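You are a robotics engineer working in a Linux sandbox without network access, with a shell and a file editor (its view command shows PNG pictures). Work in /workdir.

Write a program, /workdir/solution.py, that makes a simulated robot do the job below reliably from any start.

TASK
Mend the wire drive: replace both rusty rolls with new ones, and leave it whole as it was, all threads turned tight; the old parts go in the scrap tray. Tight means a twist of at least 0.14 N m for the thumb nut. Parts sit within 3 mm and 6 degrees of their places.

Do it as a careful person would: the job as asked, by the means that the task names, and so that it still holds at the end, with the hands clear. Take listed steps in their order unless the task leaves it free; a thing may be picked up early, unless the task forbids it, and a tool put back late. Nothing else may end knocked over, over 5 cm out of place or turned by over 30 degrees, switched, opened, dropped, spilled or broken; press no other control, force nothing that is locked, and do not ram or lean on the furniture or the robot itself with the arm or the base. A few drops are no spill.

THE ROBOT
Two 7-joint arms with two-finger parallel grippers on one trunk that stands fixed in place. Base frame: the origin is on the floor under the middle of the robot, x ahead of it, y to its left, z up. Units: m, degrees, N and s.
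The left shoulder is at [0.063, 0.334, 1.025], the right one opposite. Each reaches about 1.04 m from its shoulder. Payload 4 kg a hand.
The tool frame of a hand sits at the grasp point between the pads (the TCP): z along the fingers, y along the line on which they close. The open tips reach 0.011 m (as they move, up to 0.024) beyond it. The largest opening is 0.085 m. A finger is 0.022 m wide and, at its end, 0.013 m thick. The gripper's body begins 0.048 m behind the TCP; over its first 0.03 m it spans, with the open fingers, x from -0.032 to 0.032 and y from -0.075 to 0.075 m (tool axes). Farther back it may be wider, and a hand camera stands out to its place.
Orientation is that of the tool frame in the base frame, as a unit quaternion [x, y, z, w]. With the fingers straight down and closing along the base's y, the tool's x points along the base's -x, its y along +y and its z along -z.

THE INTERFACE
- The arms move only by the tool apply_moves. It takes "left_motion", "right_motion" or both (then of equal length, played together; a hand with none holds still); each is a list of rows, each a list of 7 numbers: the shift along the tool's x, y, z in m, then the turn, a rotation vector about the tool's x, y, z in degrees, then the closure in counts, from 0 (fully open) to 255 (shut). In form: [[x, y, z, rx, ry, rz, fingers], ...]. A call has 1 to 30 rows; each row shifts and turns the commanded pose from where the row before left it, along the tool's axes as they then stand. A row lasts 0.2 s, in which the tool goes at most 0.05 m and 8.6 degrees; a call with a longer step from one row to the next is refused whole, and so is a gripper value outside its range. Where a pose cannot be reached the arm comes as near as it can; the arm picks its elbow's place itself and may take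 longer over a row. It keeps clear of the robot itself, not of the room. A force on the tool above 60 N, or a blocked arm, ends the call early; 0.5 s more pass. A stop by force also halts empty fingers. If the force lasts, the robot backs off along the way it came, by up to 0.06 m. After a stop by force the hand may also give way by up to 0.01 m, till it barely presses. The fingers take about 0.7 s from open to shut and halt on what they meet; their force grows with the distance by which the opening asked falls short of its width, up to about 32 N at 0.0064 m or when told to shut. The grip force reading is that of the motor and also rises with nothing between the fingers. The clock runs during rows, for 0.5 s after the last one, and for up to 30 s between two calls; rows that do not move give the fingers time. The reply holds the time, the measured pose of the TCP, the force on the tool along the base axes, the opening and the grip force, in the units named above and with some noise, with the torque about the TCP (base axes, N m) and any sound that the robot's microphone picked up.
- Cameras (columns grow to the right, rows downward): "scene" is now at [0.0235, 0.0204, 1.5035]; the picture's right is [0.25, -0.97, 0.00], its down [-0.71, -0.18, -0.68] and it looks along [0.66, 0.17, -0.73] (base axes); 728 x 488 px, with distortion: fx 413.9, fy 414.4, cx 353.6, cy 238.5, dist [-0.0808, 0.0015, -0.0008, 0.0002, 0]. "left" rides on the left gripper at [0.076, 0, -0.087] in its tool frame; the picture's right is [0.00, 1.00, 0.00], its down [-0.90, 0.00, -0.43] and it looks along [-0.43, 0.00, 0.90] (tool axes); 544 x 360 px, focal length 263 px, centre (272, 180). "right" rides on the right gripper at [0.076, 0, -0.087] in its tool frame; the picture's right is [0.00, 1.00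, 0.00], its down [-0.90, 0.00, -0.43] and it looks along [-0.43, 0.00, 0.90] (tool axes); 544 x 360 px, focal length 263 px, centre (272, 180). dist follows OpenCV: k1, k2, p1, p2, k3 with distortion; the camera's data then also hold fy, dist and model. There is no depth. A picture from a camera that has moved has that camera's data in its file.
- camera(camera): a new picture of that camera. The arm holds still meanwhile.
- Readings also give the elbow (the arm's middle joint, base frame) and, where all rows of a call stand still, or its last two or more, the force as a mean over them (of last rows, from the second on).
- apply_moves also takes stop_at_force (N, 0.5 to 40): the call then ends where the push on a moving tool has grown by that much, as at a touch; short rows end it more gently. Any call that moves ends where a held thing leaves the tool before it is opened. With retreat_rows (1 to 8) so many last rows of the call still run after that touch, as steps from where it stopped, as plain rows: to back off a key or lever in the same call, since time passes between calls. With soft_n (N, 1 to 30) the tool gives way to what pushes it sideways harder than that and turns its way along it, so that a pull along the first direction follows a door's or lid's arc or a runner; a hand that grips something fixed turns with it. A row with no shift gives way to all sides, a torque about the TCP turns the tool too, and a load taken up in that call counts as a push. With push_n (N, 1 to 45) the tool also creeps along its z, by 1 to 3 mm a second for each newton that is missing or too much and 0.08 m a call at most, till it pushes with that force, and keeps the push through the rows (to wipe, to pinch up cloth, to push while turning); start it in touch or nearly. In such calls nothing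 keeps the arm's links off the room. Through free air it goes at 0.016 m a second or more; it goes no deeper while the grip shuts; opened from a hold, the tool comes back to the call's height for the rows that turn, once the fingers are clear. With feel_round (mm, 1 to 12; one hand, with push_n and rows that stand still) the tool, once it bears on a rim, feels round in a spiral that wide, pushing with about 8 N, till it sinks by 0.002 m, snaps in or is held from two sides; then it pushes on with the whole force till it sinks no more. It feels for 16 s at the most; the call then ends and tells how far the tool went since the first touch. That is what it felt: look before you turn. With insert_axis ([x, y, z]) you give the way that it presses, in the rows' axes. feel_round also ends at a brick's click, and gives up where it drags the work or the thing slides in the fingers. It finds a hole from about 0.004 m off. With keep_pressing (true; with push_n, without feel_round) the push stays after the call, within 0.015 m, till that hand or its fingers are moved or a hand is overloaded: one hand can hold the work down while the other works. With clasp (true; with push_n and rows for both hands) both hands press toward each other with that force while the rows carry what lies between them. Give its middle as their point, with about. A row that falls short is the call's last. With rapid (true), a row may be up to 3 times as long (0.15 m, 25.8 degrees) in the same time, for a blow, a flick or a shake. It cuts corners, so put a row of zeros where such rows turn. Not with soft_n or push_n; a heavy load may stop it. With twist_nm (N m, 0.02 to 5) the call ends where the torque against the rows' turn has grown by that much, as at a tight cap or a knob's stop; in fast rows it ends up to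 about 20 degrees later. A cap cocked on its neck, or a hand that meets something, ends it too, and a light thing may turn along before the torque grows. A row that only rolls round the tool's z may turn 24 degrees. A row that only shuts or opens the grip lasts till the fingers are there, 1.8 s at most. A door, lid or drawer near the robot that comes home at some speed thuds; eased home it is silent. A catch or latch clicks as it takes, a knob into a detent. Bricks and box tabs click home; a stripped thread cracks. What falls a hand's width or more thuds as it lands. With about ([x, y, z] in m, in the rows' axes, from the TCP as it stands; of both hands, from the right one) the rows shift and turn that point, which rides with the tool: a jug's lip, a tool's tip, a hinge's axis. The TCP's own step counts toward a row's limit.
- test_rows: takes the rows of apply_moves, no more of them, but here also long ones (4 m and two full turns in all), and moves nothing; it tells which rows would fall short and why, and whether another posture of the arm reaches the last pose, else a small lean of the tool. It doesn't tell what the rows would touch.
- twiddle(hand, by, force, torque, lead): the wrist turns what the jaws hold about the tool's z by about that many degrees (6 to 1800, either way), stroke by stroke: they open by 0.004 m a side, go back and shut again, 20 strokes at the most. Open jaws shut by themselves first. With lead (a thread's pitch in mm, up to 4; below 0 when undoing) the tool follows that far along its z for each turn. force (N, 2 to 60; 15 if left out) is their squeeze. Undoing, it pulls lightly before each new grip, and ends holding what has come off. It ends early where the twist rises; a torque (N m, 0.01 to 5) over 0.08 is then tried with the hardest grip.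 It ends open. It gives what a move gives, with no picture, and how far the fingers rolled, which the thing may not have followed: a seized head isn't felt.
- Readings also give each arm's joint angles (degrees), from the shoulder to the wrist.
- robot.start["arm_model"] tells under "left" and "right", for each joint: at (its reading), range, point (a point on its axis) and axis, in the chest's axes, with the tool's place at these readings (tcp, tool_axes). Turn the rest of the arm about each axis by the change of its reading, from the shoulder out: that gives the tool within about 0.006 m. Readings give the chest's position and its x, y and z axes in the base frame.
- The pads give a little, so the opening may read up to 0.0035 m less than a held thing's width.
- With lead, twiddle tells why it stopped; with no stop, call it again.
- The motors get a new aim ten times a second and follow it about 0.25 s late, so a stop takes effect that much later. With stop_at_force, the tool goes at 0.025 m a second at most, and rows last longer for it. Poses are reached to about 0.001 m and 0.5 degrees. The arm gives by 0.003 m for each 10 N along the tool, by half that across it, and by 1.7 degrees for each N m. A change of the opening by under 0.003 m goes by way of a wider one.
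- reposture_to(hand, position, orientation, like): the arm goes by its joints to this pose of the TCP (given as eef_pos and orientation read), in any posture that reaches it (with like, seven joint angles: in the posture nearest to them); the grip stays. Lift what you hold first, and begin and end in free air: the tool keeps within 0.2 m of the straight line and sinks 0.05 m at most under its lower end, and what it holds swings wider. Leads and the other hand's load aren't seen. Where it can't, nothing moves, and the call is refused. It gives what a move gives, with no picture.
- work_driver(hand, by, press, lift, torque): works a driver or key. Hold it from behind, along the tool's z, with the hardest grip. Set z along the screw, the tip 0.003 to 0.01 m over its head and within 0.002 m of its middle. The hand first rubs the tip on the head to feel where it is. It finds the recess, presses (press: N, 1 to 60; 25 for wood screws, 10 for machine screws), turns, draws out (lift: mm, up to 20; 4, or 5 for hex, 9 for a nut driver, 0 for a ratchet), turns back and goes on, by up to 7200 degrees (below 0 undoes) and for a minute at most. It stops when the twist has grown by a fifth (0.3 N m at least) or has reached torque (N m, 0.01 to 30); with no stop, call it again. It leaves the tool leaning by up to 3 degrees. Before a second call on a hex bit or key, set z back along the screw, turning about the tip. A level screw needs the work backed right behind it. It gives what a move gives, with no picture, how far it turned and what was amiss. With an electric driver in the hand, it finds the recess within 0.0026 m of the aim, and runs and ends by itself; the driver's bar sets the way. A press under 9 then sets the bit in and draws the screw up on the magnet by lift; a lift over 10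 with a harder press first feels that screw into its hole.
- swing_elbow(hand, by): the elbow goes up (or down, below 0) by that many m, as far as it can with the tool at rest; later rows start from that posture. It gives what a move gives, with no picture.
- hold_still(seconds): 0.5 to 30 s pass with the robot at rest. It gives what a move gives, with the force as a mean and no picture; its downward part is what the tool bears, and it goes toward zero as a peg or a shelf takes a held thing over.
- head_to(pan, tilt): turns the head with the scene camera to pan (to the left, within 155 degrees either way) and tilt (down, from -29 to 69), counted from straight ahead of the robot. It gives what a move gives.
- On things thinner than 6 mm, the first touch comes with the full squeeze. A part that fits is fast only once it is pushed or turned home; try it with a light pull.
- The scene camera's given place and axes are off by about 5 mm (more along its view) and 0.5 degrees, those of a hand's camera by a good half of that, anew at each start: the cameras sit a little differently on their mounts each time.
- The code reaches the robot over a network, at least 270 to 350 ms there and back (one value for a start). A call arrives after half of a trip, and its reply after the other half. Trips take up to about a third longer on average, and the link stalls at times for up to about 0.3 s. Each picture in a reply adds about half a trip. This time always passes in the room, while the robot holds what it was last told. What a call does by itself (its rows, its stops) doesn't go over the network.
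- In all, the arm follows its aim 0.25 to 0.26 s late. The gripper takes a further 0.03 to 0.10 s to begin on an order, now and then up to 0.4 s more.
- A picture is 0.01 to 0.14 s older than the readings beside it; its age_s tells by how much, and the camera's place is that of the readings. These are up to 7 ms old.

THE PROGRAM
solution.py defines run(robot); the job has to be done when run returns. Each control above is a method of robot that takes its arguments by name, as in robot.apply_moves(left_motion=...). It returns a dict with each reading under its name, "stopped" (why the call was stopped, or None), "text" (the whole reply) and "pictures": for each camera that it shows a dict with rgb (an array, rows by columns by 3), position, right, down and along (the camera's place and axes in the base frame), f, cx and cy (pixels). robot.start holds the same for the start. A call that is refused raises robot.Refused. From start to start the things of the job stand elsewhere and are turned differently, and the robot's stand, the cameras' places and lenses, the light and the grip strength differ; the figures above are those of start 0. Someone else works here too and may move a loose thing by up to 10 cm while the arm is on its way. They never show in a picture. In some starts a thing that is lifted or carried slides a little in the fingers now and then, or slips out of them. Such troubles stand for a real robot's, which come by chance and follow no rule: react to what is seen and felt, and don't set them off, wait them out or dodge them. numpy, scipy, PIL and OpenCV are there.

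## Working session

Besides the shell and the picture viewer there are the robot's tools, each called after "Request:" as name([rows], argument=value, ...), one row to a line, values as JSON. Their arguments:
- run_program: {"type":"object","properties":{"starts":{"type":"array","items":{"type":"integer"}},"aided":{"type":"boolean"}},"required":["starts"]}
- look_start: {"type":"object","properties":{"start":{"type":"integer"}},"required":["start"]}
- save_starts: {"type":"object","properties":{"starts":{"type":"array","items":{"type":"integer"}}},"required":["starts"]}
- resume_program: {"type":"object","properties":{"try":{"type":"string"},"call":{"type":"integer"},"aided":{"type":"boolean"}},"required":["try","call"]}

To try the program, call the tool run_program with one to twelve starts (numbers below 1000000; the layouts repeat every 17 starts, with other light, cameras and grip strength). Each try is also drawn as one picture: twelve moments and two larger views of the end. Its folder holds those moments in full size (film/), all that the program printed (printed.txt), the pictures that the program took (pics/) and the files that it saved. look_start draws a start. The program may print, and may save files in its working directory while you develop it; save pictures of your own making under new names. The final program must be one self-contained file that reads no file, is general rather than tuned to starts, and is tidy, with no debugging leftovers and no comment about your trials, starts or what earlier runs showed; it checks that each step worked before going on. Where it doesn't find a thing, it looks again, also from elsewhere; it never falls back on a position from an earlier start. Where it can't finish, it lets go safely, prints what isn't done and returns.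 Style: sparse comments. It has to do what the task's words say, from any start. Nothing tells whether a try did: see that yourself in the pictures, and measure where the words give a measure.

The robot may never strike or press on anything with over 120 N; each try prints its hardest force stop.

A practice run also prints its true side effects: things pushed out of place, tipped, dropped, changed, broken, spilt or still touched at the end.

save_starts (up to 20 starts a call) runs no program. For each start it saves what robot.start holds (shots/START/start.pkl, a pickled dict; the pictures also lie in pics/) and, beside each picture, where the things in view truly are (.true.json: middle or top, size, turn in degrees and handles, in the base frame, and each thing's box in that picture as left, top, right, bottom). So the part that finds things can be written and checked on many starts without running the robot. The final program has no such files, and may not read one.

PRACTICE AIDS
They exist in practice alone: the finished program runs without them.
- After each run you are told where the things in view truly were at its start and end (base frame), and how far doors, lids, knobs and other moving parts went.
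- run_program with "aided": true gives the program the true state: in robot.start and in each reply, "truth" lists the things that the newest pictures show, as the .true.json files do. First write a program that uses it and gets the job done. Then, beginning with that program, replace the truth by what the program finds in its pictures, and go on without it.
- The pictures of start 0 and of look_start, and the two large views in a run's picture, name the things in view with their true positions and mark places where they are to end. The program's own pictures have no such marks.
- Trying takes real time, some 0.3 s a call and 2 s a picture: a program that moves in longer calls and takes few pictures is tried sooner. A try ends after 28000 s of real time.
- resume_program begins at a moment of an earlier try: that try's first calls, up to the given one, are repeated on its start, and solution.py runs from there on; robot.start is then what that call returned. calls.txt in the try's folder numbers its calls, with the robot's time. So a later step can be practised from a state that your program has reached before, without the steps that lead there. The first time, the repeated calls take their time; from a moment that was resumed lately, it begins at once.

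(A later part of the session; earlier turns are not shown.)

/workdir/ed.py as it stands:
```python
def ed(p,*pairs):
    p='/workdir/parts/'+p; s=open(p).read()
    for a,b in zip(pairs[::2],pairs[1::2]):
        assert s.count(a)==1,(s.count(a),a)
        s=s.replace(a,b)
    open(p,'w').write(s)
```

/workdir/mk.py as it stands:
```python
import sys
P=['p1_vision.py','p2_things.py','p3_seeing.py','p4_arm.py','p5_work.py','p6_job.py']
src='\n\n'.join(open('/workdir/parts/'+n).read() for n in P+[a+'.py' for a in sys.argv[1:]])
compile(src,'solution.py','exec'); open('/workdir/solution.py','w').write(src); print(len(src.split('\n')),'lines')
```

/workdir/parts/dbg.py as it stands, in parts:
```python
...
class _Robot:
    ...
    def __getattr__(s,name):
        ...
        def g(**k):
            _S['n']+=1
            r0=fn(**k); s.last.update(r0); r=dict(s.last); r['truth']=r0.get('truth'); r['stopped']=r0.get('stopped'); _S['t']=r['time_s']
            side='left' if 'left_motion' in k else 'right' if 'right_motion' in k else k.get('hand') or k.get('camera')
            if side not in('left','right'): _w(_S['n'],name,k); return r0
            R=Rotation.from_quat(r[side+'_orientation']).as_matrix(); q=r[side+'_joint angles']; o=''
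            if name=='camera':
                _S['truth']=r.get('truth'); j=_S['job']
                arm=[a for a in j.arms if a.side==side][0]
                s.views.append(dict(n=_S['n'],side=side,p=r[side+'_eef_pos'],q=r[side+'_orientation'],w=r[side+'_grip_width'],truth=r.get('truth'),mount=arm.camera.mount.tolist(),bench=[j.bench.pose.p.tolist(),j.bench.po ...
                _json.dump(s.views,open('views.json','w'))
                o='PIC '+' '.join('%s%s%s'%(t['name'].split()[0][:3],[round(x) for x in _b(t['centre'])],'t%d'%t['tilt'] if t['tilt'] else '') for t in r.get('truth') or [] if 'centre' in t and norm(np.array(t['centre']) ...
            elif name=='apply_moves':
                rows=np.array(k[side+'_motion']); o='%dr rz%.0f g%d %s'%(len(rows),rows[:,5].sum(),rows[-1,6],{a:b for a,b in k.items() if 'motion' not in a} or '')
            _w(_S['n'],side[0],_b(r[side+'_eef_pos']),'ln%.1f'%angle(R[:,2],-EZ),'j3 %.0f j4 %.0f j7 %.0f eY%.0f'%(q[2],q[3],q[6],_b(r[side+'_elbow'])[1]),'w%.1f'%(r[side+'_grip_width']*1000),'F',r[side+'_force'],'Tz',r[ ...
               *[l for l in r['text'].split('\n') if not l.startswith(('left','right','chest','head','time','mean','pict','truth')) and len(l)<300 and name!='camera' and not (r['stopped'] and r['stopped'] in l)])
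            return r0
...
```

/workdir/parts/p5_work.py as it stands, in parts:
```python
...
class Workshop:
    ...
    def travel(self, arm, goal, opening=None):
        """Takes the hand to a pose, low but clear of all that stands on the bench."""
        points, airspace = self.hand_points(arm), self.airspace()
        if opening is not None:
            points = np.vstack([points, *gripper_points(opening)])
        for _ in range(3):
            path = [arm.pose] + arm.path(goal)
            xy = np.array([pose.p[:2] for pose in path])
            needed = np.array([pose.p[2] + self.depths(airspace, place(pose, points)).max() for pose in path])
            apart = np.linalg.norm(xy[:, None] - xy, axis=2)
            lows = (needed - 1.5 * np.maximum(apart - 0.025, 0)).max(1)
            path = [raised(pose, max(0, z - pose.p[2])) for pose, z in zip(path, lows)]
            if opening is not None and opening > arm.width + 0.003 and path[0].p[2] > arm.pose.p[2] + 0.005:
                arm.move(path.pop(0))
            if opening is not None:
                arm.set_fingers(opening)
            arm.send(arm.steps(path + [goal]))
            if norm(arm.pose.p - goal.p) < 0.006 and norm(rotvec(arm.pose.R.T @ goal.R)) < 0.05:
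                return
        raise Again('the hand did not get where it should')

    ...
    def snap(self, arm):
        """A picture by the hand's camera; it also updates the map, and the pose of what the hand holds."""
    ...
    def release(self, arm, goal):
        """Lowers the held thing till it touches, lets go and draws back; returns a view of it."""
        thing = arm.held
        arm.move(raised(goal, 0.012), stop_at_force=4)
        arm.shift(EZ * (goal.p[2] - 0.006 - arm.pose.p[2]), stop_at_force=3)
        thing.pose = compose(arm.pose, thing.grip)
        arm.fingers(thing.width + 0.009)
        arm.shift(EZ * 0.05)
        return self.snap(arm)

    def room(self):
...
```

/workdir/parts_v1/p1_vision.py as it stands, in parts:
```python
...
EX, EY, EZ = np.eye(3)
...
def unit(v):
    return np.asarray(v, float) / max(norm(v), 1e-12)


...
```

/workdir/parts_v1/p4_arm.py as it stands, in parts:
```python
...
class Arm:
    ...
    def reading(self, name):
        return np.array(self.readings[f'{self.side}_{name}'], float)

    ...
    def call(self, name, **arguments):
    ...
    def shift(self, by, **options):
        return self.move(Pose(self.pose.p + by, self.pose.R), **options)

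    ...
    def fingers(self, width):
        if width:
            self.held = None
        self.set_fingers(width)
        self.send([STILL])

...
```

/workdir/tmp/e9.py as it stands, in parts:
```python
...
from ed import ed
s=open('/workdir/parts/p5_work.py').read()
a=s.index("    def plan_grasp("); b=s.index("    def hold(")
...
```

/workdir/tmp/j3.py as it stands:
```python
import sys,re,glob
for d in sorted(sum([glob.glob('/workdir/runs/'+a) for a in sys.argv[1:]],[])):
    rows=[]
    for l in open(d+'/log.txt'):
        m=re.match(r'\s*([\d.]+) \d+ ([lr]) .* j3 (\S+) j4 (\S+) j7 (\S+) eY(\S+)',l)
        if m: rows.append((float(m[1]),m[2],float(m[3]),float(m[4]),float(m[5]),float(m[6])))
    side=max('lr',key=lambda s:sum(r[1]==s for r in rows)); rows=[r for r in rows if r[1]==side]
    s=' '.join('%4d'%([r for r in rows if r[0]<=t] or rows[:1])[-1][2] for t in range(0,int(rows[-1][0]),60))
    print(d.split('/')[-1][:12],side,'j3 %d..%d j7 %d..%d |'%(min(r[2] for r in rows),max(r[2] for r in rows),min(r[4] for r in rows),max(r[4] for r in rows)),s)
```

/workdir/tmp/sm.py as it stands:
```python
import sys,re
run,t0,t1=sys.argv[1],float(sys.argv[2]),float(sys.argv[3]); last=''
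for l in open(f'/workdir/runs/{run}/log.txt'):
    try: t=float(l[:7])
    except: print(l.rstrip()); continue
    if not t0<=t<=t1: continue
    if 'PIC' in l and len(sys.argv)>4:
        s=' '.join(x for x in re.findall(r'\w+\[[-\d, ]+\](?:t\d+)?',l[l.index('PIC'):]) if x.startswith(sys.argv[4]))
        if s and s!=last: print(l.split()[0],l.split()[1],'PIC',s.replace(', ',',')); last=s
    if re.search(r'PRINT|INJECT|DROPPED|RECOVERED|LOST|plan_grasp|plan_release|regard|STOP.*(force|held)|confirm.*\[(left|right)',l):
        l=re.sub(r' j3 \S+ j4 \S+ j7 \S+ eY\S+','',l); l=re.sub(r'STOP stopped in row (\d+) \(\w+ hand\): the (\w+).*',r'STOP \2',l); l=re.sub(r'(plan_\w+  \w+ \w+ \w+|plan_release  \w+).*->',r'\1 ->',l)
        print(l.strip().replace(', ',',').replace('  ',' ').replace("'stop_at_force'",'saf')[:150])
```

```bash
cd /workdir; python3 - <<'E'
from ed import ed
ed('p5_work.py',"""        for _ in range(3):
            path = [arm.pose] + arm.path(goal)
""","""        for tries in range(3):
            if tries or abs(arm.reading('joint angles')[2]) > 75:
                arm.call('swing_elbow', hand=arm.side, by=0.3)
            path = [arm.pose] + arm.path(goal)
""")
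E
python3 tmp/sm.py 017_start221 400 720 kee | head -70
```

```text
410.2 161 PIC kee[-155,71,33]
410.2  > regard keeper bar [-0.1 -0. 21. ] askew 0.6 s0.81 True true [ 0.2 0.2 21.7] tilt 0
413.8 INJECT keeper bar [-1.9,-0.4,132.9]
416.3 DROPPED keeper bar
419.5 167 PIC kee[-31,12,64]t90
482.0  > confirm keeper bar <[-36.1,10.8,61.7] tilt70> v171 False -> [left [v185 v187]]
482.0  > plan_grasp left keeper bar -> <[-31.4,11.6,88.2] tilt180>
495.9 193 l [-31.2,11.6,98.4] ln0.3 w19.0 F [-0.4,0.1,-0.1] Tz 0.0 1r rz0 g198 {saf: 4} STOP force
495.9 PRINT Trying again: the fingers met something beside the keeper bar.
507.6  > confirm keeper bar <[-31.5,11.5,66.5] tilt89> v196 False -> [left [v196 v198]]
507.6  > plan_grasp left keeper bar -> <[-31.4,11.5,87.7] tilt180>
521.0 205 l [-31.5,11.6,98.0] ln0.5 w19.4 F [-0.5,-0.9,1.5] Tz -0.01 1r rz0 g197 {saf: 4} STOP force
521.0 PRINT Trying again: the fingers met something beside the keeper bar.
534.1  > confirm keeper bar <[-31.4,11.5,65.4] tilt90> v208 False -> [left [v208 v210]]
534.1  > plan_grasp left keeper bar -> <[-31.4,4.0,89.1] tilt150>
549.1 218 l [-31.6,3.3,91.1] ln30.0 w18.7 F [-0.4,-1.2,1.0] Tz -0.04 1r rz0 g198 {saf: 4} STOP force
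552.7 221 PIC kee[-32,10,101]t90
552.7  > regard keeper bar [ 5.3 -0. 28.3] askew 90.0 s0.95 True true [ 7.5 -0.3 27.5] tilt 90
552.7  > plan_release left -> <[-154.5,61.1,53.0] tilt147>
558.5 223 PIC kee[-166,50,80]t57
558.5  > regard keeper bar [ 6.3 -0. 25.4] askew 90.1 s0.97 True true [ 6.8 -0.4 26.2] tilt 57
563.3 225 l [-154.0,60.7,51.0] ln33.1 w8.0 F [0.3,0.4,1.4] Tz -0.01 1r rz0 g255 {saf: 3} STOP force
565.8 228 PIC kee[-169,54,9]t90
576.9  > confirm keeper bar <[-163.0,53.1,29.7] tilt72> v230 False -> [left [v230 v232]]
596.9 PRINT Trying again: there was no room to take the keeper bar.
604.2 242 PIC kee[-124,53,9]t90
609.8  > confirm keeper bar <[-123.7,53.8,15.3] tilt87> v242 False -> [left [v242 v244]]
609.8  > plan_grasp left keeper bar -> <[-114.9,36.6,42.4] tilt180>
626.7 253 PIC kee[-125,53,39]t90
626.7  > regard keeper bar [-22.2 -0.  20.6] askew 90.0 s0.89 True true [-20.5 -0.1 20.2] tilt 90
626.7  > plan_release left -> <[-158.8,-18.8,39.5] tilt146>
631.9 255 PIC kee[-169,-1,68]t58
631.9  > regard keeper bar [-22.  -0.  20.5] askew 89.9 s0.91 True true [-21.1 -0.6 20.5] tilt 58
636.8 257 l [-159.3,-19.2,38.3] ln34.2 w8.0 F [0.0,-0.4,-0.2] Tz 0.04 1r rz0 g255 {saf: 3} STOP force
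639.4 260 PIC kee[-178,-1,9]t90
648.7  > confirm keeper bar <[-177.8,-11.1,6.2] tilt86> v262 False -> [left [v262 v264]]
648.7  > plan_grasp left keeper bar -> <[-178.1,-0.8,33.1] tilt180>
666.9 273 PIC kee[-178,0,39]t90
666.9  > regard keeper bar [-0.5 -0. 23.4] askew 90.0 s0.84 True true [-0.4 -0.8 24.6] tilt 90
666.9  > plan_release left -> <[-157.3,-109.1,38.3] tilt146>
673.2 275 PIC kee[-170,-114,68]t58
673.2  > regard keeper bar [-0.7 0. 23.3] askew 90.0 s0.93 True true [ 0.  0.5 25.1] tilt 58
678.0 277 l [-157.4,-108.8,37.7] ln34.1 w7.7 F [0.4,0.2,0.2] Tz 0.03 1r rz0 g255 {saf: 3} STOP force
680.6 280 PIC kee[-177,-111,9]t90
690.7  > confirm keeper bar <[-182.6,-110.0,17.0] tilt5> v282 False -> [left [v282 v284]]
711.3 PRINT Trying again: there was no room to take the keeper bar.
719.3 293 PIC kee[-168,-150,9]t90
```

```bash
cd /workdir; python3 - <<'E'
from ed import ed
ed('p5_work.py',"""        arm.fingers(thing.width + 0.009)
        arm.shift(EZ * 0.05)
        return self.snap(arm)
""","""        arm.fingers(thing.width + 0.009)
        arm.shift(unit(EZ - goal.R[:, 1] * goal.R[2, 1]) * 0.05)
        return self.snap(arm)
""")
E
python3 tmp/sm.py 017_start218 725 1090 kee | head -60; for r in runs/017*; do grep -h "DROPPED\|RECOVERED\|LOST" $r/log.txt | awk '{printf "%s %s %s; ", $1,substr($2,1,3),substr($3,1,3)}' | cut -c1-420; echo; done
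```

```text
727.2 INJECT keeper bar [-14.1,35.3,129.3]
731.6 DROPPED keeper bar
737.1 325 PIC kee[-111,68,4]
749.8  > confirm keeper bar <[-115.0,67.6,-1.0] tilt9> v325 False -> [left [v327 v329]]
749.8  > plan_grasp left keeper bar -> <[-75.6,64.1,25.1] tilt180>
764.4 336 l [-76.3,63.2,54.7] ln0.4 w0.1 F [0.1,-0.6,0.9] Tz 0.02 1r rz0 g255 {saf: 7} STOP held
764.4 PRINT Trying again: the keeper bar slipped out.
772.7 340 PIC kee[-112,67,4]
781.0  > confirm keeper bar <[-111.8,67.8,4.8] tilt1> v340 False -> [left [v340 v342]]
781.0  > plan_grasp left keeper bar -> <[-76.2,63.4,25.3] tilt180>
798.2 352 PIC kee[-112,69,34]
798.2  > regard keeper bar [-37.  -0.  21.4] askew 0.4 s0.85 True true [-36.3  0.4 20.8] tilt 0
798.2  > plan_release left -> <[-149.5,159.9,26.2] tilt180>
803.0 354 PIC kee[-169,189,55]
803.0  > regard keeper bar [-37.5 -0.  21.9] askew 0.7 s0.83 True true [-35.8  0.4 21.3] tilt 0
808.0 356 l [-149.0,159.4,25.1] ln0.1 w19.9 F [0.0,0.6,0.4] Tz 0.03 1r rz0 g255 {saf: 3} STOP force
810.6 359 PIC kee[-167,191,4]
821.5  > confirm keeper bar <[-166.7,191.3,4.9] tilt1> v362 False -> [left [v362 v364]]
821.5  > plan_grasp left keeper bar -> <[-156.8,173.6,25.2] tilt180>
839.1 372 PIC kee[-167,193,33]
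839.1  > regard keeper bar [-20.9 -0.  22.3] askew 0.1 s0.86 True true [-20.1 -0.2 21.8] tilt 0
839.1  > plan_release left -> <[-129.9,97.6,26.8] tilt180>
842.6 373 l [-129.4,94.2,85.8] ln0.1 w0.0 F [-0.3,0.3,-0.6] Tz -0.03 6r rz-30 g255 STOP held
842.6 PRINT Trying again: the keeper bar slipped out.
849.8 377 PIC kee[-141,146,10]t90
885.1  > confirm keeper bar <[-143.1,145.0,6.3] tilt77> v385 False -> [left [v387 v389]]
885.1  > plan_grasp left keeper bar -> <[-141.0,145.6,32.9] tilt180>
905.5 400 PIC kee[-141,148,40]t90
905.5  > regard keeper bar [-1.5 -0. 22.9] askew 90.0 s0.97 True true [-1.2 -0.3 23.3] tilt 90
905.5  > plan_release left -> <[-127.9,307.2,37.9] tilt146>
912.8 402 PIC kee[-121,317,68]t122
912.8  > regard keeper bar [-1.3 0. 24.7] askew 90.1 s0.93 True true [-0.7 0.1 23. ] tilt 122
917.7 404 l [-128.9,306.7,37.6] ln34.3 w7.8 F [-0.4,-0.6,1.3] Tz -0.03 1r rz0 g255 {saf: 3} STOP force
920.5 407 PIC kee[-120,324,10]t90
934.4  > confirm keeper bar <[-129.4,331.0,1.0] tilt31> v409 False -> [left [v409 v411]]
947.0 415 l [-122.4,314.0,43.4] ln23.9 w0.2 F [-0.5,-0.7,0.7] Tz 0.03 1r rz0 g255 {saf: 3} STOP force
952.8 PRINT Trying again: there was no room to take the keeper bar.
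966.1  > confirm keeper bar <[-99.1,328.5,4.9] tilt1> v421 False -> [left [v421 v423]]
976.4 426 l [-101.3,324.2,33.8] ln11.8 w0.0 F [0.1,-0.4,0.2] Tz 0.02 1r rz0 g255 {saf: 3} STOP force
982.2 PRINT Trying again: there was no room to take the keeper bar.
990.3 432 PIC kee[-116,316,4]t180
996.8  > confirm keeper bar <[-116.1,316.3,4.7] tilt2> v432 False -> [left [v432 v434]]
996.8  > plan_grasp left keeper bar -> <[-80.9,307.8,25.2] tilt180>
1010.5 441 PIC kee[-117,315,35]t180
1010.5  > regard keeper bar [-37.1 -0.  21.9] askew 0.6 s0.86 True true [-36.5  0.5 21.5] tilt 180
1010.5  > plan_release left -> <[23.5,306.5,27.4] tilt179>
1016.2 443 PIC kee[-11,315,53]t179
1016.2  > regard keeper bar [-37.5  0.  21.8] askew 0.7 s0.85 True true [-36.9  0.7 20.8] tilt 179
1021.4 445 l [23.6,307.9,26.0] ln0.8 w19.9 F [-0.1,0.0,0.8] Tz 0.04 1r rz0 g255 {saf: 3} STOP force
1024.2 448 PIC kee[-12,317,4]t180
1034.9  > confirm keeper bar <[-11.3,317.2,4.9] tilt2> v451 False -> [left [v451 v453]]
1034.9  > plan_grasp left keeper bar -> <[8.1,312.0,25.2] tilt180>
1048.4 460 PIC kee[-11,317,33]t180
1048.4  > regard keeper bar [-20.2 -0.  22. ] askew 0.4 s0.94 True true [-19.6 -0.1 21.8] tilt 180
1048.4  > plan_release left -> <[-138.9,262.7,64.1] tilt140>
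1055.0 462 PIC kee[-140,262,85]t140
1055.0  > regard keeper bar [-20.5 -0.  22.9] askew 0.9 s0.92 True true [-19.6 -0.4 21.8] tilt 140
1060.3 464 l [-140.4,263.7,62.1] ln39.6 w19.9 F [0.2,-0.9,-0.5] Tz -0.02 1r rz0 g255 {saf: 3} STOP force
1063.0 467 PIC kee[-136,266,4]t180
1071.4  > confirm keeper bar <[-136.7,266.0,4.7] tilt2> v469 False -> [left [v469 v471]]
413.8 DRO new; 468.4 REC ; 507.8 DRO thu; 649.6 REC ; 694.0 DRO new; 715.8 REC ; 757.5 DRO new; 781.7 REC ; 888.4 DRO kee; 1061.7 REC ; 1100.0 DRO thu; 1126.5 REC ; 1336.2 LOS the; 1402.3 DRO kee; 1436.5 REC ; 1498.7 DRO kee; 1523.8 REC ; 

418.7 DRO new; 441.1 REC ; 486.3 DRO kee; 553.2 REC ; 595.5 DRO kee; 665.2 REC ; 708.7 DRO kee; 731.3 REC ; 771.9 DRO thu; 866.8 REC ; 906.6 DRO kee; 996.8 REC ; 1035.1 DRO thu; 1768.8 LOS a; 

418.0 DRO kee; 443.6 REC ; 488.0 DRO thu; 510.4 REC ; 549.9 DRO kee; 617.9 REC ; 659.9 DRO thu; 771.0 REC ; 809.3 DRO new; 833.3 REC ; 1061.3 LOS the; 1274.2 LOS the; 1332.9 DRO thu; 1574.8 LOS the; 

390.0 DRO thu; 507.1 REC ; 545.7 DRO kee; 605.9 REC ; 655.2 DRO kee; 682.2 REC ; 738.5 DRO thu; 762.5 REC ; 808.6 DRO kee; 871.0 REC ; 913.8 DRO kee; 940.9 REC ; 980.5 DRO thu; 1002.9 REC ; 1042.4 DRO new; 1064.3 REC ; 1105.9 DRO thu; 1250.5 REC ; 1300.0 DRO kee; 1323.4 REC ; 

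428.1 DRO thu; 449.8 REC ; 495.2 DRO kee; 569.7 REC ; 617.4 DRO kee; 683.9 REC ; 731.6 DRO kee; 1083.3 REC ; 1127.1 DRO kee; 1193.1 REC ; 1238.8 DRO kee; 1263.7 REC ; 1315.5 DRO new; 1378.5 REC ; 1426.1 DRO kee; 1451.4 REC ; 1501.0 DRO kee; 1528.4 REC ; 

428.2 DRO kee; 500.3 REC ; 543.7 DRO new; 565.2 REC ; 605.9 DRO thu; 639.2 REC ; 682.1 DRO thu; 706.1 REC ; 751.2 DRO kee; 821.0 REC ; 861.2 DRO thu; 882.4 REC ; 923.1 DRO kee; 991.9 REC ; 1033.0 DRO kee; 1100.0 REC ; 1141.8 DRO thu; 1269.5 REC ; 1310.5 DRO kee; 1374.3 REC ; 

406.6 DRO new; 433.4 REC ; 481.3 DRO new; 504.5 REC ; 739.5 LOS the; 786.3 DRO new; 813.6 REC ; 1060.7 LOS the; 1108.5 DRO thu; 1137.3 REC ; 1181.4 DRO new; 1427.2 LOS the; 1488.5 DRO thu; 1514.8 REC ; 

416.3 DRO kee; 936.9 LOS the; 1383.4 DRO thu; 1411.0 REC ; 1452.4 DRO thu; 2173.7 LOS a; 
```

```bash
cd /workdir; python3 mk.py dbg
```

```text
1746 lines
```

Request:
run_program(starts=[300,301,302,303,304,305,306,307,308,309,310,311], aided=true)

```text
start 300: the program ran to its end; ended at 1009 s after 424 calls; force stops 0; side effects: none; picture: runs/019_start300/film.png
truly, at the start (base frame, m): new roll middle [0.642, 0.029, 0.746], turned 147.0 degrees; new roll middle [0.632, -0.056, 0.746], turned 158.0 degrees; keeper bar middle [0.704, 0.07, 0.819], turned -90.0 degrees; thumb nut middle [0.704, 0.106, 0.833], turned -90.0 degrees; thumb nut middle [0.704, 0.034, 0.833], turned -90.0 degrees; rusty roll middle [0.704, 0.106, 0.809], turned -90.0 degrees; rusty roll middle [0.704, 0.034, 0.809], turned -90.0 degrees; scrap top [0.733, 0.303, 0.744], turned -89.0 degrees; scrap tray middle [0.733, 0.303, 0.755], turned -89.0 degrees
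truly, at the end (base frame, m): new roll middle [0.704, 0.035, 0.809], turned 14.0 degrees; new roll middle [0.704, 0.106, 0.809], turned 172.0 degrees; keeper bar middle [0.704, 0.069, 0.819], turned -90.0 degrees; thumb nut middle [0.704, 0.106, 0.833], turned 170.0 degrees; thumb nut middle [0.704, 0.034, 0.833], turned -92.0 degrees; rusty roll middle [0.733, 0.278, 0.75], turned 105.0 degrees; rusty roll middle [0.733, 0.327, 0.75], turned 60.0 degrees; scrap top [0.733, 0.303, 0.744], turned -89.0 degrees; roll board middle [0.701, -0.145, 0.75], turned -90.0 degrees; scrap tray middle [0.733, 0.303, 0.755], turned -89.0 degrees
end 1008 s

start 301: the program ran to its end; ended at 1009 s after 447 calls; force stops 0; side effects: none; picture: runs/019_start301/film.png
truly, at the start (base frame, m): new roll middle [0.594, -0.041, 0.752], turned 44.0 degrees; new roll middle [0.572, 0.144, 0.746], turned 107.0 degrees; keeper bar middle [0.704, 0.12, 0.819], turned -90.0 degrees; thumb nut middle [0.704, 0.156, 0.833], turned -90.0 degrees; thumb nut middle [0.704, 0.084, 0.833], turned -90.0 degrees; rusty roll middle [0.704, 0.156, 0.809], turned -90.0 degrees; rusty roll middle [0.704, 0.084, 0.809], turned -90.0 degrees; scrap top [0.747, 0.351, 0.744], turned -69.0 degrees; roll board middle [0.613, -0.111, 0.75], turned -119.0 degrees; scrap tray middle [0.747, 0.351, 0.755], turned -69.0 degrees
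truly, at the end (base frame, m): new roll middle [0.704, 0.083, 0.809], turned -106.0 degrees; new roll middle [0.704, 0.156, 0.809], turned 76.0 degrees; keeper bar middle [0.704, 0.121, 0.819], turned -90.0 degrees; thumb nut middle [0.704, 0.156, 0.833], turned 156.0 degrees; thumb nut middle [0.704, 0.084, 0.833], turned -138.0 degrees; rusty roll middle [0.739, 0.376, 0.75], turned 120.0 degrees; rusty roll middle [0.756, 0.328, 0.75], turned 75.0 degrees; scrap top [0.747, 0.351, 0.744], turned -69.0 degrees; roll board middle [0.613, -0.111, 0.75], turned -119.0 degrees; scrap tray middle [0.747, 0.351, 0.755], turned -69.0 degrees
end 1008 s

start 302: the program ran to its end; ended at 1022 s after 442 calls; force stops 0; side effects: none; picture: runs/019_start302/film.png
truly, at the start (base frame, m): new roll middle [0.405, -0.401, 0.746], turned 23.0 degrees; new roll middle [0.391, -0.671, 0.756], turned 16.0 degrees; keeper bar middle [0.512, -0.483, 0.819], turned -135.0 degrees; thumb nut middle [0.538, -0.458, 0.833], turned -135.0 degrees; thumb nut middle [0.487, -0.509, 0.833], turned -135.0 degrees; rusty roll middle [0.538, -0.458, 0.809], turned -135.0 degrees; rusty roll middle [0.487, -0.509, 0.809], turned -135.0 degrees; scrap top [0.591, -0.263, 0.744], turned -137.0 degrees; roll board middle [0.387, -0.618, 0.75], turned -128.0 degrees; scrap tray middle [0.591, -0.263, 0.755], turned -137.0 degrees
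truly, at the end (base frame, m): new roll middle [0.538, -0.458, 0.809], turned 68.0 degrees; new roll middle [0.487, -0.508, 0.809], turned -166.0 degrees; keeper bar middle [0.513, -0.483, 0.819], turned -136.0 degrees; thumb nut middle [0.538, -0.458, 0.833], turned -147.0 degrees; thumb nut middle [0.487, -0.509, 0.833], turned -93.0 degrees; rusty roll middle [0.609, -0.246, 0.75], turned -120.0 degrees; rusty roll middle [0.572, -0.281, 0.75], turned -84.0 degrees; scrap top [0.591, -0.263, 0.744], turned -137.0 degrees; roll board middle [0.387, -0.618, 0.75], turned -128.0 degrees; scrap tray middle [0.591, -0.263, 0.755], turned -137.0 degrees
432 Trying again: the rusty roll slipped out.
479 Trying again: there was no room to take the rusty roll.
end 1021 s

start 303: the program ran to its end; ended at 988 s after 444 calls; force stops 0; side effects: none; picture: runs/019_start303/film.png
truly, at the start (base frame, m): new roll middle [0.598, 0.105, 0.746], turned -109.0 degrees; new roll middle [0.562, -0.055, 0.746], turned 102.0 degrees; keeper bar middle [0.704, 0.17, 0.819], turned -90.0 degrees; thumb nut middle [0.704, 0.206, 0.833], turned -90.0 degrees; thumb nut middle [0.704, 0.134, 0.833], turned -90.0 degrees; rusty roll middle [0.704, 0.206, 0.809], turned -90.0 degrees; rusty roll middle [0.704, 0.134, 0.809], turned -90.0 degrees; scrap top [0.665, 0.357, 0.744], turned -70.0 degrees; scrap tray middle [0.665, 0.357, 0.755], turned -70.0 degrees; roll board middle [0.701, -0.045, 0.75], turned -90.0 degrees
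truly, at the end (base frame, m): new roll middle [0.705, 0.134, 0.809], turned 164.0 degrees; new roll middle [0.703, 0.206, 0.809], turned 26.0 degrees; keeper bar middle [0.704, 0.171, 0.819], turned -90.0 degrees; thumb nut middle [0.704, 0.206, 0.833], turned -84.0 degrees; thumb nut middle [0.704, 0.134, 0.833], turned -89.0 degrees; rusty roll middle [0.655, 0.378, 0.75], turned -75.0 degrees; rusty roll middle [0.674, 0.333, 0.75], turned -90.0 degrees; scrap top [0.665, 0.357, 0.744], turned -70.0 degrees; scrap tray middle [0.665, 0.357, 0.755], turned -70.0 degrees; roll board middle [0.701, -0.045, 0.75], turned -90.0 degrees; long mitred tube middle [0.651, -0.6, 0.75], turned -180.0 degrees
544 Trying again: the keeper bar does not show where it was.
end 987 s

start 304: the program ran to its end; ended at 1027 s after 420 calls; force stops 0; side effects: none; picture: runs/019_start304/film.png
truly, at the start (base frame, m): new roll middle [0.619, 0.134, 0.746], turned 164.0 degrees; new roll middle [0.728, -0.17, 0.746], turned -57.0 degrees; keeper bar middle [0.704, 0.12, 0.819], turned -90.0 degrees; thumb nut middle [0.704, 0.156, 0.833], turned -90.0 degrees; thumb nut middle [0.704, 0.084, 0.833], turned -90.0 degrees; rusty roll middle [0.704, 0.156, 0.809], turned -90.0 degrees; rusty roll middle [0.704, 0.084, 0.809], turned -90.0 degrees; scrap top [0.753, 0.353, 0.744], turned -115.0 degrees; roll board middle [0.701, -0.095, 0.75], turned -90.0 degrees
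truly, at the end (base frame, m): new roll middle [0.704, 0.083, 0.809], turned 74.0 degrees; new roll middle [0.704, 0.157, 0.809], turned 169.0 degrees; keeper bar middle [0.704, 0.12, 0.819], turned -90.0 degrees; thumb nut middle [0.704, 0.156, 0.833], turned -180.0 degrees; thumb nut middle [0.704, 0.084, 0.833], turned -91.0 degrees; rusty roll middle [0.744, 0.332, 0.75], turned -105.0 degrees; rusty roll middle [0.764, 0.378, 0.75], turned 45.0 degrees; scrap top [0.753, 0.353, 0.744], turned -115.0 degrees; roll board middle [0.701, -0.095, 0.75], turned -90.0 degrees; scrap tray middle [0.753, 0.353, 0.755], turned -115.0 degrees
end 1026 s

start 305: the program ran to its end; ended at 990 s after 431 calls; force stops 0; side effects: none; picture: runs/019_start305/film.png
truly, at the start (base frame, m): new roll middle [0.744, -0.267, 0.75], turned -39.0 degrees; new roll middle [0.567, -0.498, 0.758], turned -57.0 degrees; keeper bar middle [0.653, -0.342, 0.819], turned -135.0 degrees; thumb nut middle [0.679, -0.317, 0.833], turned -135.0 degrees; thumb nut middle [0.628, -0.368, 0.833], turned -135.0 degrees; rusty roll middle [0.679, -0.317, 0.809], turned -135.0 degrees; rusty roll middle [0.628, -0.368, 0.809], turned -135.0 degrees; scrap top [0.779, -0.123, 0.744], turned -165.0 degrees; roll board middle [0.51, -0.455, 0.75], turned -149.0 degrees
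truly, at the end (base frame, m): new roll middle [0.628, -0.367, 0.809], turned -53.0 degrees; new roll middle [0.679, -0.316, 0.809], turned 48.0 degrees; keeper bar middle [0.654, -0.342, 0.819], turned -135.0 degrees; thumb nut middle [0.679, -0.317, 0.833], turned -155.0 degrees; thumb nut middle [0.628, -0.368, 0.833], turned -168.0 degrees; rusty roll middle [0.754, -0.129, 0.75], turned -136.0 degrees; rusty roll middle [0.802, -0.117, 0.75], turned 180.0 degrees; scrap top [0.779, -0.123, 0.744], turned -165.0 degrees; roll board middle [0.51, -0.455, 0.75], turned -149.0 degrees; scrap tray middle [0.779, -0.123, 0.755], turned -165.0 degrees
end 990 s

start 306: the program ran to its end; ended at 955 s after 418 calls; force stops 0; side effects: none; picture: runs/019_start306/film.png
truly, at the start (base frame, m): new roll middle [0.636, 0.033, 0.746], turned -52.0 degrees; new roll middle [0.619, 0.189, 0.746], turned -20.0 degrees; keeper bar middle [0.704, 0.17, 0.819], turned -90.0 degrees; thumb nut middle [0.704, 0.206, 0.833], turned -90.0 degrees; thumb nut middle [0.704, 0.134, 0.833], turned -90.0 degrees; rusty roll middle [0.704, 0.206, 0.809], turned -90.0 degrees; rusty roll middle [0.704, 0.134, 0.809], turned -90.0 degrees; scrap top [0.622, 0.343, 0.744], turned -66.0 degrees; scrap tray middle [0.622, 0.343, 0.755], turned -66.0 degrees
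truly, at the end (base frame, m): new roll middle [0.704, 0.206, 0.809], turned -52.0 degrees; new roll middle [0.705, 0.134, 0.809], turned -110.0 degrees; keeper bar middle [0.704, 0.169, 0.819], turned -90.0 degrees; thumb nut middle [0.704, 0.206, 0.833], turned -168.0 degrees; thumb nut middle [0.704, 0.134, 0.833], turned 179.0 degrees; rusty roll middle [0.613, 0.366, 0.75], turned -60.0 degrees; rusty roll middle [0.633, 0.32, 0.75], turned -75.0 degrees; scrap top [0.622, 0.343, 0.744], turned -66.0 degrees; scrap tray middle [0.622, 0.343, 0.755], turned -66.0 degrees; roll board middle [0.701, -0.045, 0.75], turned -90.0 degrees
end 955 s

start 307: the program ran to its end; ended at 996 s after 441 calls; force stops 0; side effects: none; picture: runs/019_start307/film.png
truly, at the start (base frame, m): new roll middle [0.719, -0.066, 0.746], turned -51.0 degrees; new roll middle [0.646, 0.157, 0.746], turned 108.0 degrees; keeper bar middle [0.704, 0.22, 0.819], turned -90.0 degrees; thumb nut middle [0.704, 0.256, 0.833], turned -90.0 degrees; thumb nut middle [0.704, 0.184, 0.833], turned -90.0 degrees; rusty roll middle [0.704, 0.256, 0.809], turned -90.0 degrees; rusty roll middle [0.704, 0.184, 0.809], turned -90.0 degrees; scrap top [0.655, 0.433, 0.744], turned -89.0 degrees; scrap tray middle [0.655, 0.433, 0.755], turned -89.0 degrees
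truly, at the end (base frame, m): new roll middle [0.705, 0.184, 0.809], turned -170.0 degrees; new roll middle [0.704, 0.255, 0.809], turned 2.0 degrees; keeper bar middle [0.703, 0.221, 0.819], turned -90.0 degrees; thumb nut middle [0.704, 0.256, 0.833], turned -166.0 degrees; thumb nut middle [0.704, 0.184, 0.833], turned -92.0 degrees; rusty roll middle [0.655, 0.408, 0.75], turned -75.0 degrees; rusty roll middle [0.655, 0.458, 0.75], turned 60.0 degrees; scrap top [0.655, 0.433, 0.744], turned -89.0 degrees; scrap tray middle [0.655, 0.433, 0.755], turned -89.0 degrees; roll board middle [0.701, 0.005, 0.75], turned -90.0 degrees; long mitred tube middle [0.651, -0.55, 0.75], turned -180.0 degrees
end 996 s

start 308: the program ran to its end; ended at 985 s after 416 calls; force stops 0; side effects: none; picture: runs/019_start308/film.png
truly, at the start (base frame, m): new roll middle [0.538, -0.125, 0.746], turned 42.0 degrees; new roll middle [0.602, 0.095, 0.746], turned -124.0 degrees; keeper bar middle [0.704, 0.12, 0.819], turned -90.0 degrees; thumb nut middle [0.704, 0.156, 0.833], turned -90.0 degrees; thumb nut middle [0.704, 0.084, 0.833], turned -90.0 degrees; rusty roll middle [0.704, 0.156, 0.809], turned -90.0 degrees; rusty roll middle [0.704, 0.084, 0.809], turned -90.0 degrees; scrap top [0.605, 0.293, 0.744], turned -111.0 degrees; scrap tray middle [0.605, 0.293, 0.755], turned -111.0 degrees; roll board middle [0.701, -0.095, 0.75], turned -90.0 degrees
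truly, at the end (base frame, m): new roll middle [0.704, 0.155, 0.809], turned -17.0 degrees; new roll middle [0.703, 0.084, 0.809], turned 146.0 degrees; keeper bar middle [0.704, 0.121, 0.819], turned -90.0 degrees; thumb nut middle [0.704, 0.156, 0.833], turned 179.0 degrees; thumb nut middle [0.704, 0.084, 0.833], turned -104.0 degrees; rusty roll middle [0.613, 0.317, 0.75], turned 90.0 degrees; rusty roll middle [0.597, 0.27, 0.75], turned -120.0 degrees; scrap top [0.605, 0.293, 0.744], turned -111.0 degrees; scrap tray middle [0.605, 0.293, 0.755], turned -111.0 degrees; roll board middle [0.701, -0.095, 0.75], turned -90.0 degrees
619 Trying again: the thumb nut does not show where it was.
end 984 s

start 309: the program ran to its end; ended at 1073 s after 472 calls; force stops 0; side effects: none; picture: runs/019_start309/film.png
truly, at the start (base frame, m): new roll middle [0.689, -0.046, 0.758], turned -39.0 degrees; new roll middle [0.634, 0.194, 0.746], turned -13.0 degrees; keeper bar middle [0.704, 0.17, 0.819], turned -90.0 degrees; thumb nut middle [0.704, 0.206, 0.833], turned -90.0 degrees; thumb nut middle [0.704, 0.134, 0.833], turned -90.0 degrees; rusty roll middle [0.704, 0.206, 0.809], turned -90.0 degrees; rusty roll middle [0.704, 0.134, 0.809], turned -90.0 degrees; scrap top [0.714, 0.432, 0.744], turned -52.0 degrees; scrap tray middle [0.714, 0.432, 0.755], turned -52.0 degrees
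truly, at the end (base frame, m): new roll middle [0.704, 0.205, 0.809], turned -85.0 degrees; new roll middle [0.704, 0.134, 0.809], turned -104.0 degrees; keeper bar middle [0.704, 0.171, 0.819], turned -90.0 degrees; thumb nut middle [0.704, 0.206, 0.833], turned -176.0 degrees; thumb nut middle [0.704, 0.134, 0.833], turned -107.0 degrees; rusty roll middle [0.73, 0.413, 0.75], turned -61.0 degrees; rusty roll middle [0.7, 0.452, 0.75], turned 90.0 degrees; scrap top [0.714, 0.432, 0.744], turned -52.0 degrees; roll board middle [0.752, -0.002, 0.75], turned -73.0 degrees; scrap tray middle [0.714, 0.432, 0.755], turned -52.0 degrees
end 1072 s

start 310: the program ran to its end; ended at 1009 s after 435 calls; force stops 0; side effects: none; picture: runs/019_start310/film.png
truly, at the start (base frame, m): new roll middle [0.76, -0.201, 0.746], turned 166.0 degrees; new roll middle [0.562, -0.149, 0.746], turned 30.0 degrees; keeper bar middle [0.704, 0.12, 0.819], turned -90.0 degrees; thumb nut middle [0.704, 0.156, 0.833], turned -90.0 degrees; thumb nut middle [0.704, 0.084, 0.833], turned -90.0 degrees; rusty roll middle [0.704, 0.156, 0.809], turned -90.0 degrees; rusty roll middle [0.704, 0.084, 0.809], turned -90.0 degrees; scrap top [0.693, 0.338, 0.744], turned -85.0 degrees; scrap tray middle [0.693, 0.338, 0.755], turned -85.0 degrees; roll board middle [0.701, -0.095, 0.75], turned -90.0 degrees
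truly, at the end (base frame, m): new roll middle [0.704, 0.085, 0.809], turned 126.0 degrees; new roll middle [0.704, 0.157, 0.809], turned 30.0 degrees; keeper bar middle [0.705, 0.119, 0.819], turned -90.0 degrees; thumb nut middle [0.704, 0.156, 0.833], turned -172.0 degrees; thumb nut middle [0.704, 0.084, 0.833], turned -95.0 degrees; rusty roll middle [0.692, 0.363, 0.75], turned 90.0 degrees; rusty roll middle [0.696, 0.312, 0.75], turned 60.0 degrees; scrap top [0.693, 0.338, 0.744], turned -85.0 degrees; scrap tray middle [0.693, 0.338, 0.755], turned -85.0 degrees; roll board middle [0.701, -0.095, 0.75], turned -90.0 degrees
end 1009 s

start 311: the program ran to its end; ended at 928 s after 413 calls; force stops 0; side effects: none; picture: runs/019_start311/film.png
truly, at the start (base frame, m): new roll middle [0.732, 0.195, 0.748], turned -160.0 degrees; new roll middle [0.6, 0.323, 0.746], turned 141.0 degrees; keeper bar middle [0.704, 0.32, 0.819], turned -90.0 degrees; thumb nut middle [0.704, 0.356, 0.833], turned -90.0 degrees; thumb nut middle [0.704, 0.284, 0.833], turned -90.0 degrees; rusty roll middle [0.704, 0.356, 0.809], turned -90.0 degrees; rusty roll middle [0.704, 0.284, 0.809], turned -90.0 degrees; scrap top [0.715, 0.554, 0.744], turned -95.0 degrees
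truly, at the end (base frame, m): new roll middle [0.705, 0.356, 0.809], turned -166.0 degrees; new roll middle [0.703, 0.284, 0.809], turned 36.0 degrees; keeper bar middle [0.704, 0.32, 0.819], turned -90.0 degrees; thumb nut middle [0.704, 0.356, 0.833], turned -178.0 degrees; thumb nut middle [0.704, 0.284, 0.833], turned 146.0 degrees; rusty roll middle [0.718, 0.58, 0.75], turned 90.0 degrees; rusty roll middle [0.714, 0.529, 0.75], turned 60.0 degrees; scrap top [0.715, 0.554, 0.744], turned -95.0 degrees; roll board middle [0.701, 0.105, 0.75], turned -90.0 degrees; scrap tray middle [0.715, 0.554, 0.755], turned -95.0 degrees; long mitred tube middle [0.651, -0.45, 0.75], turned -180.0 degrees
end 927 s
```

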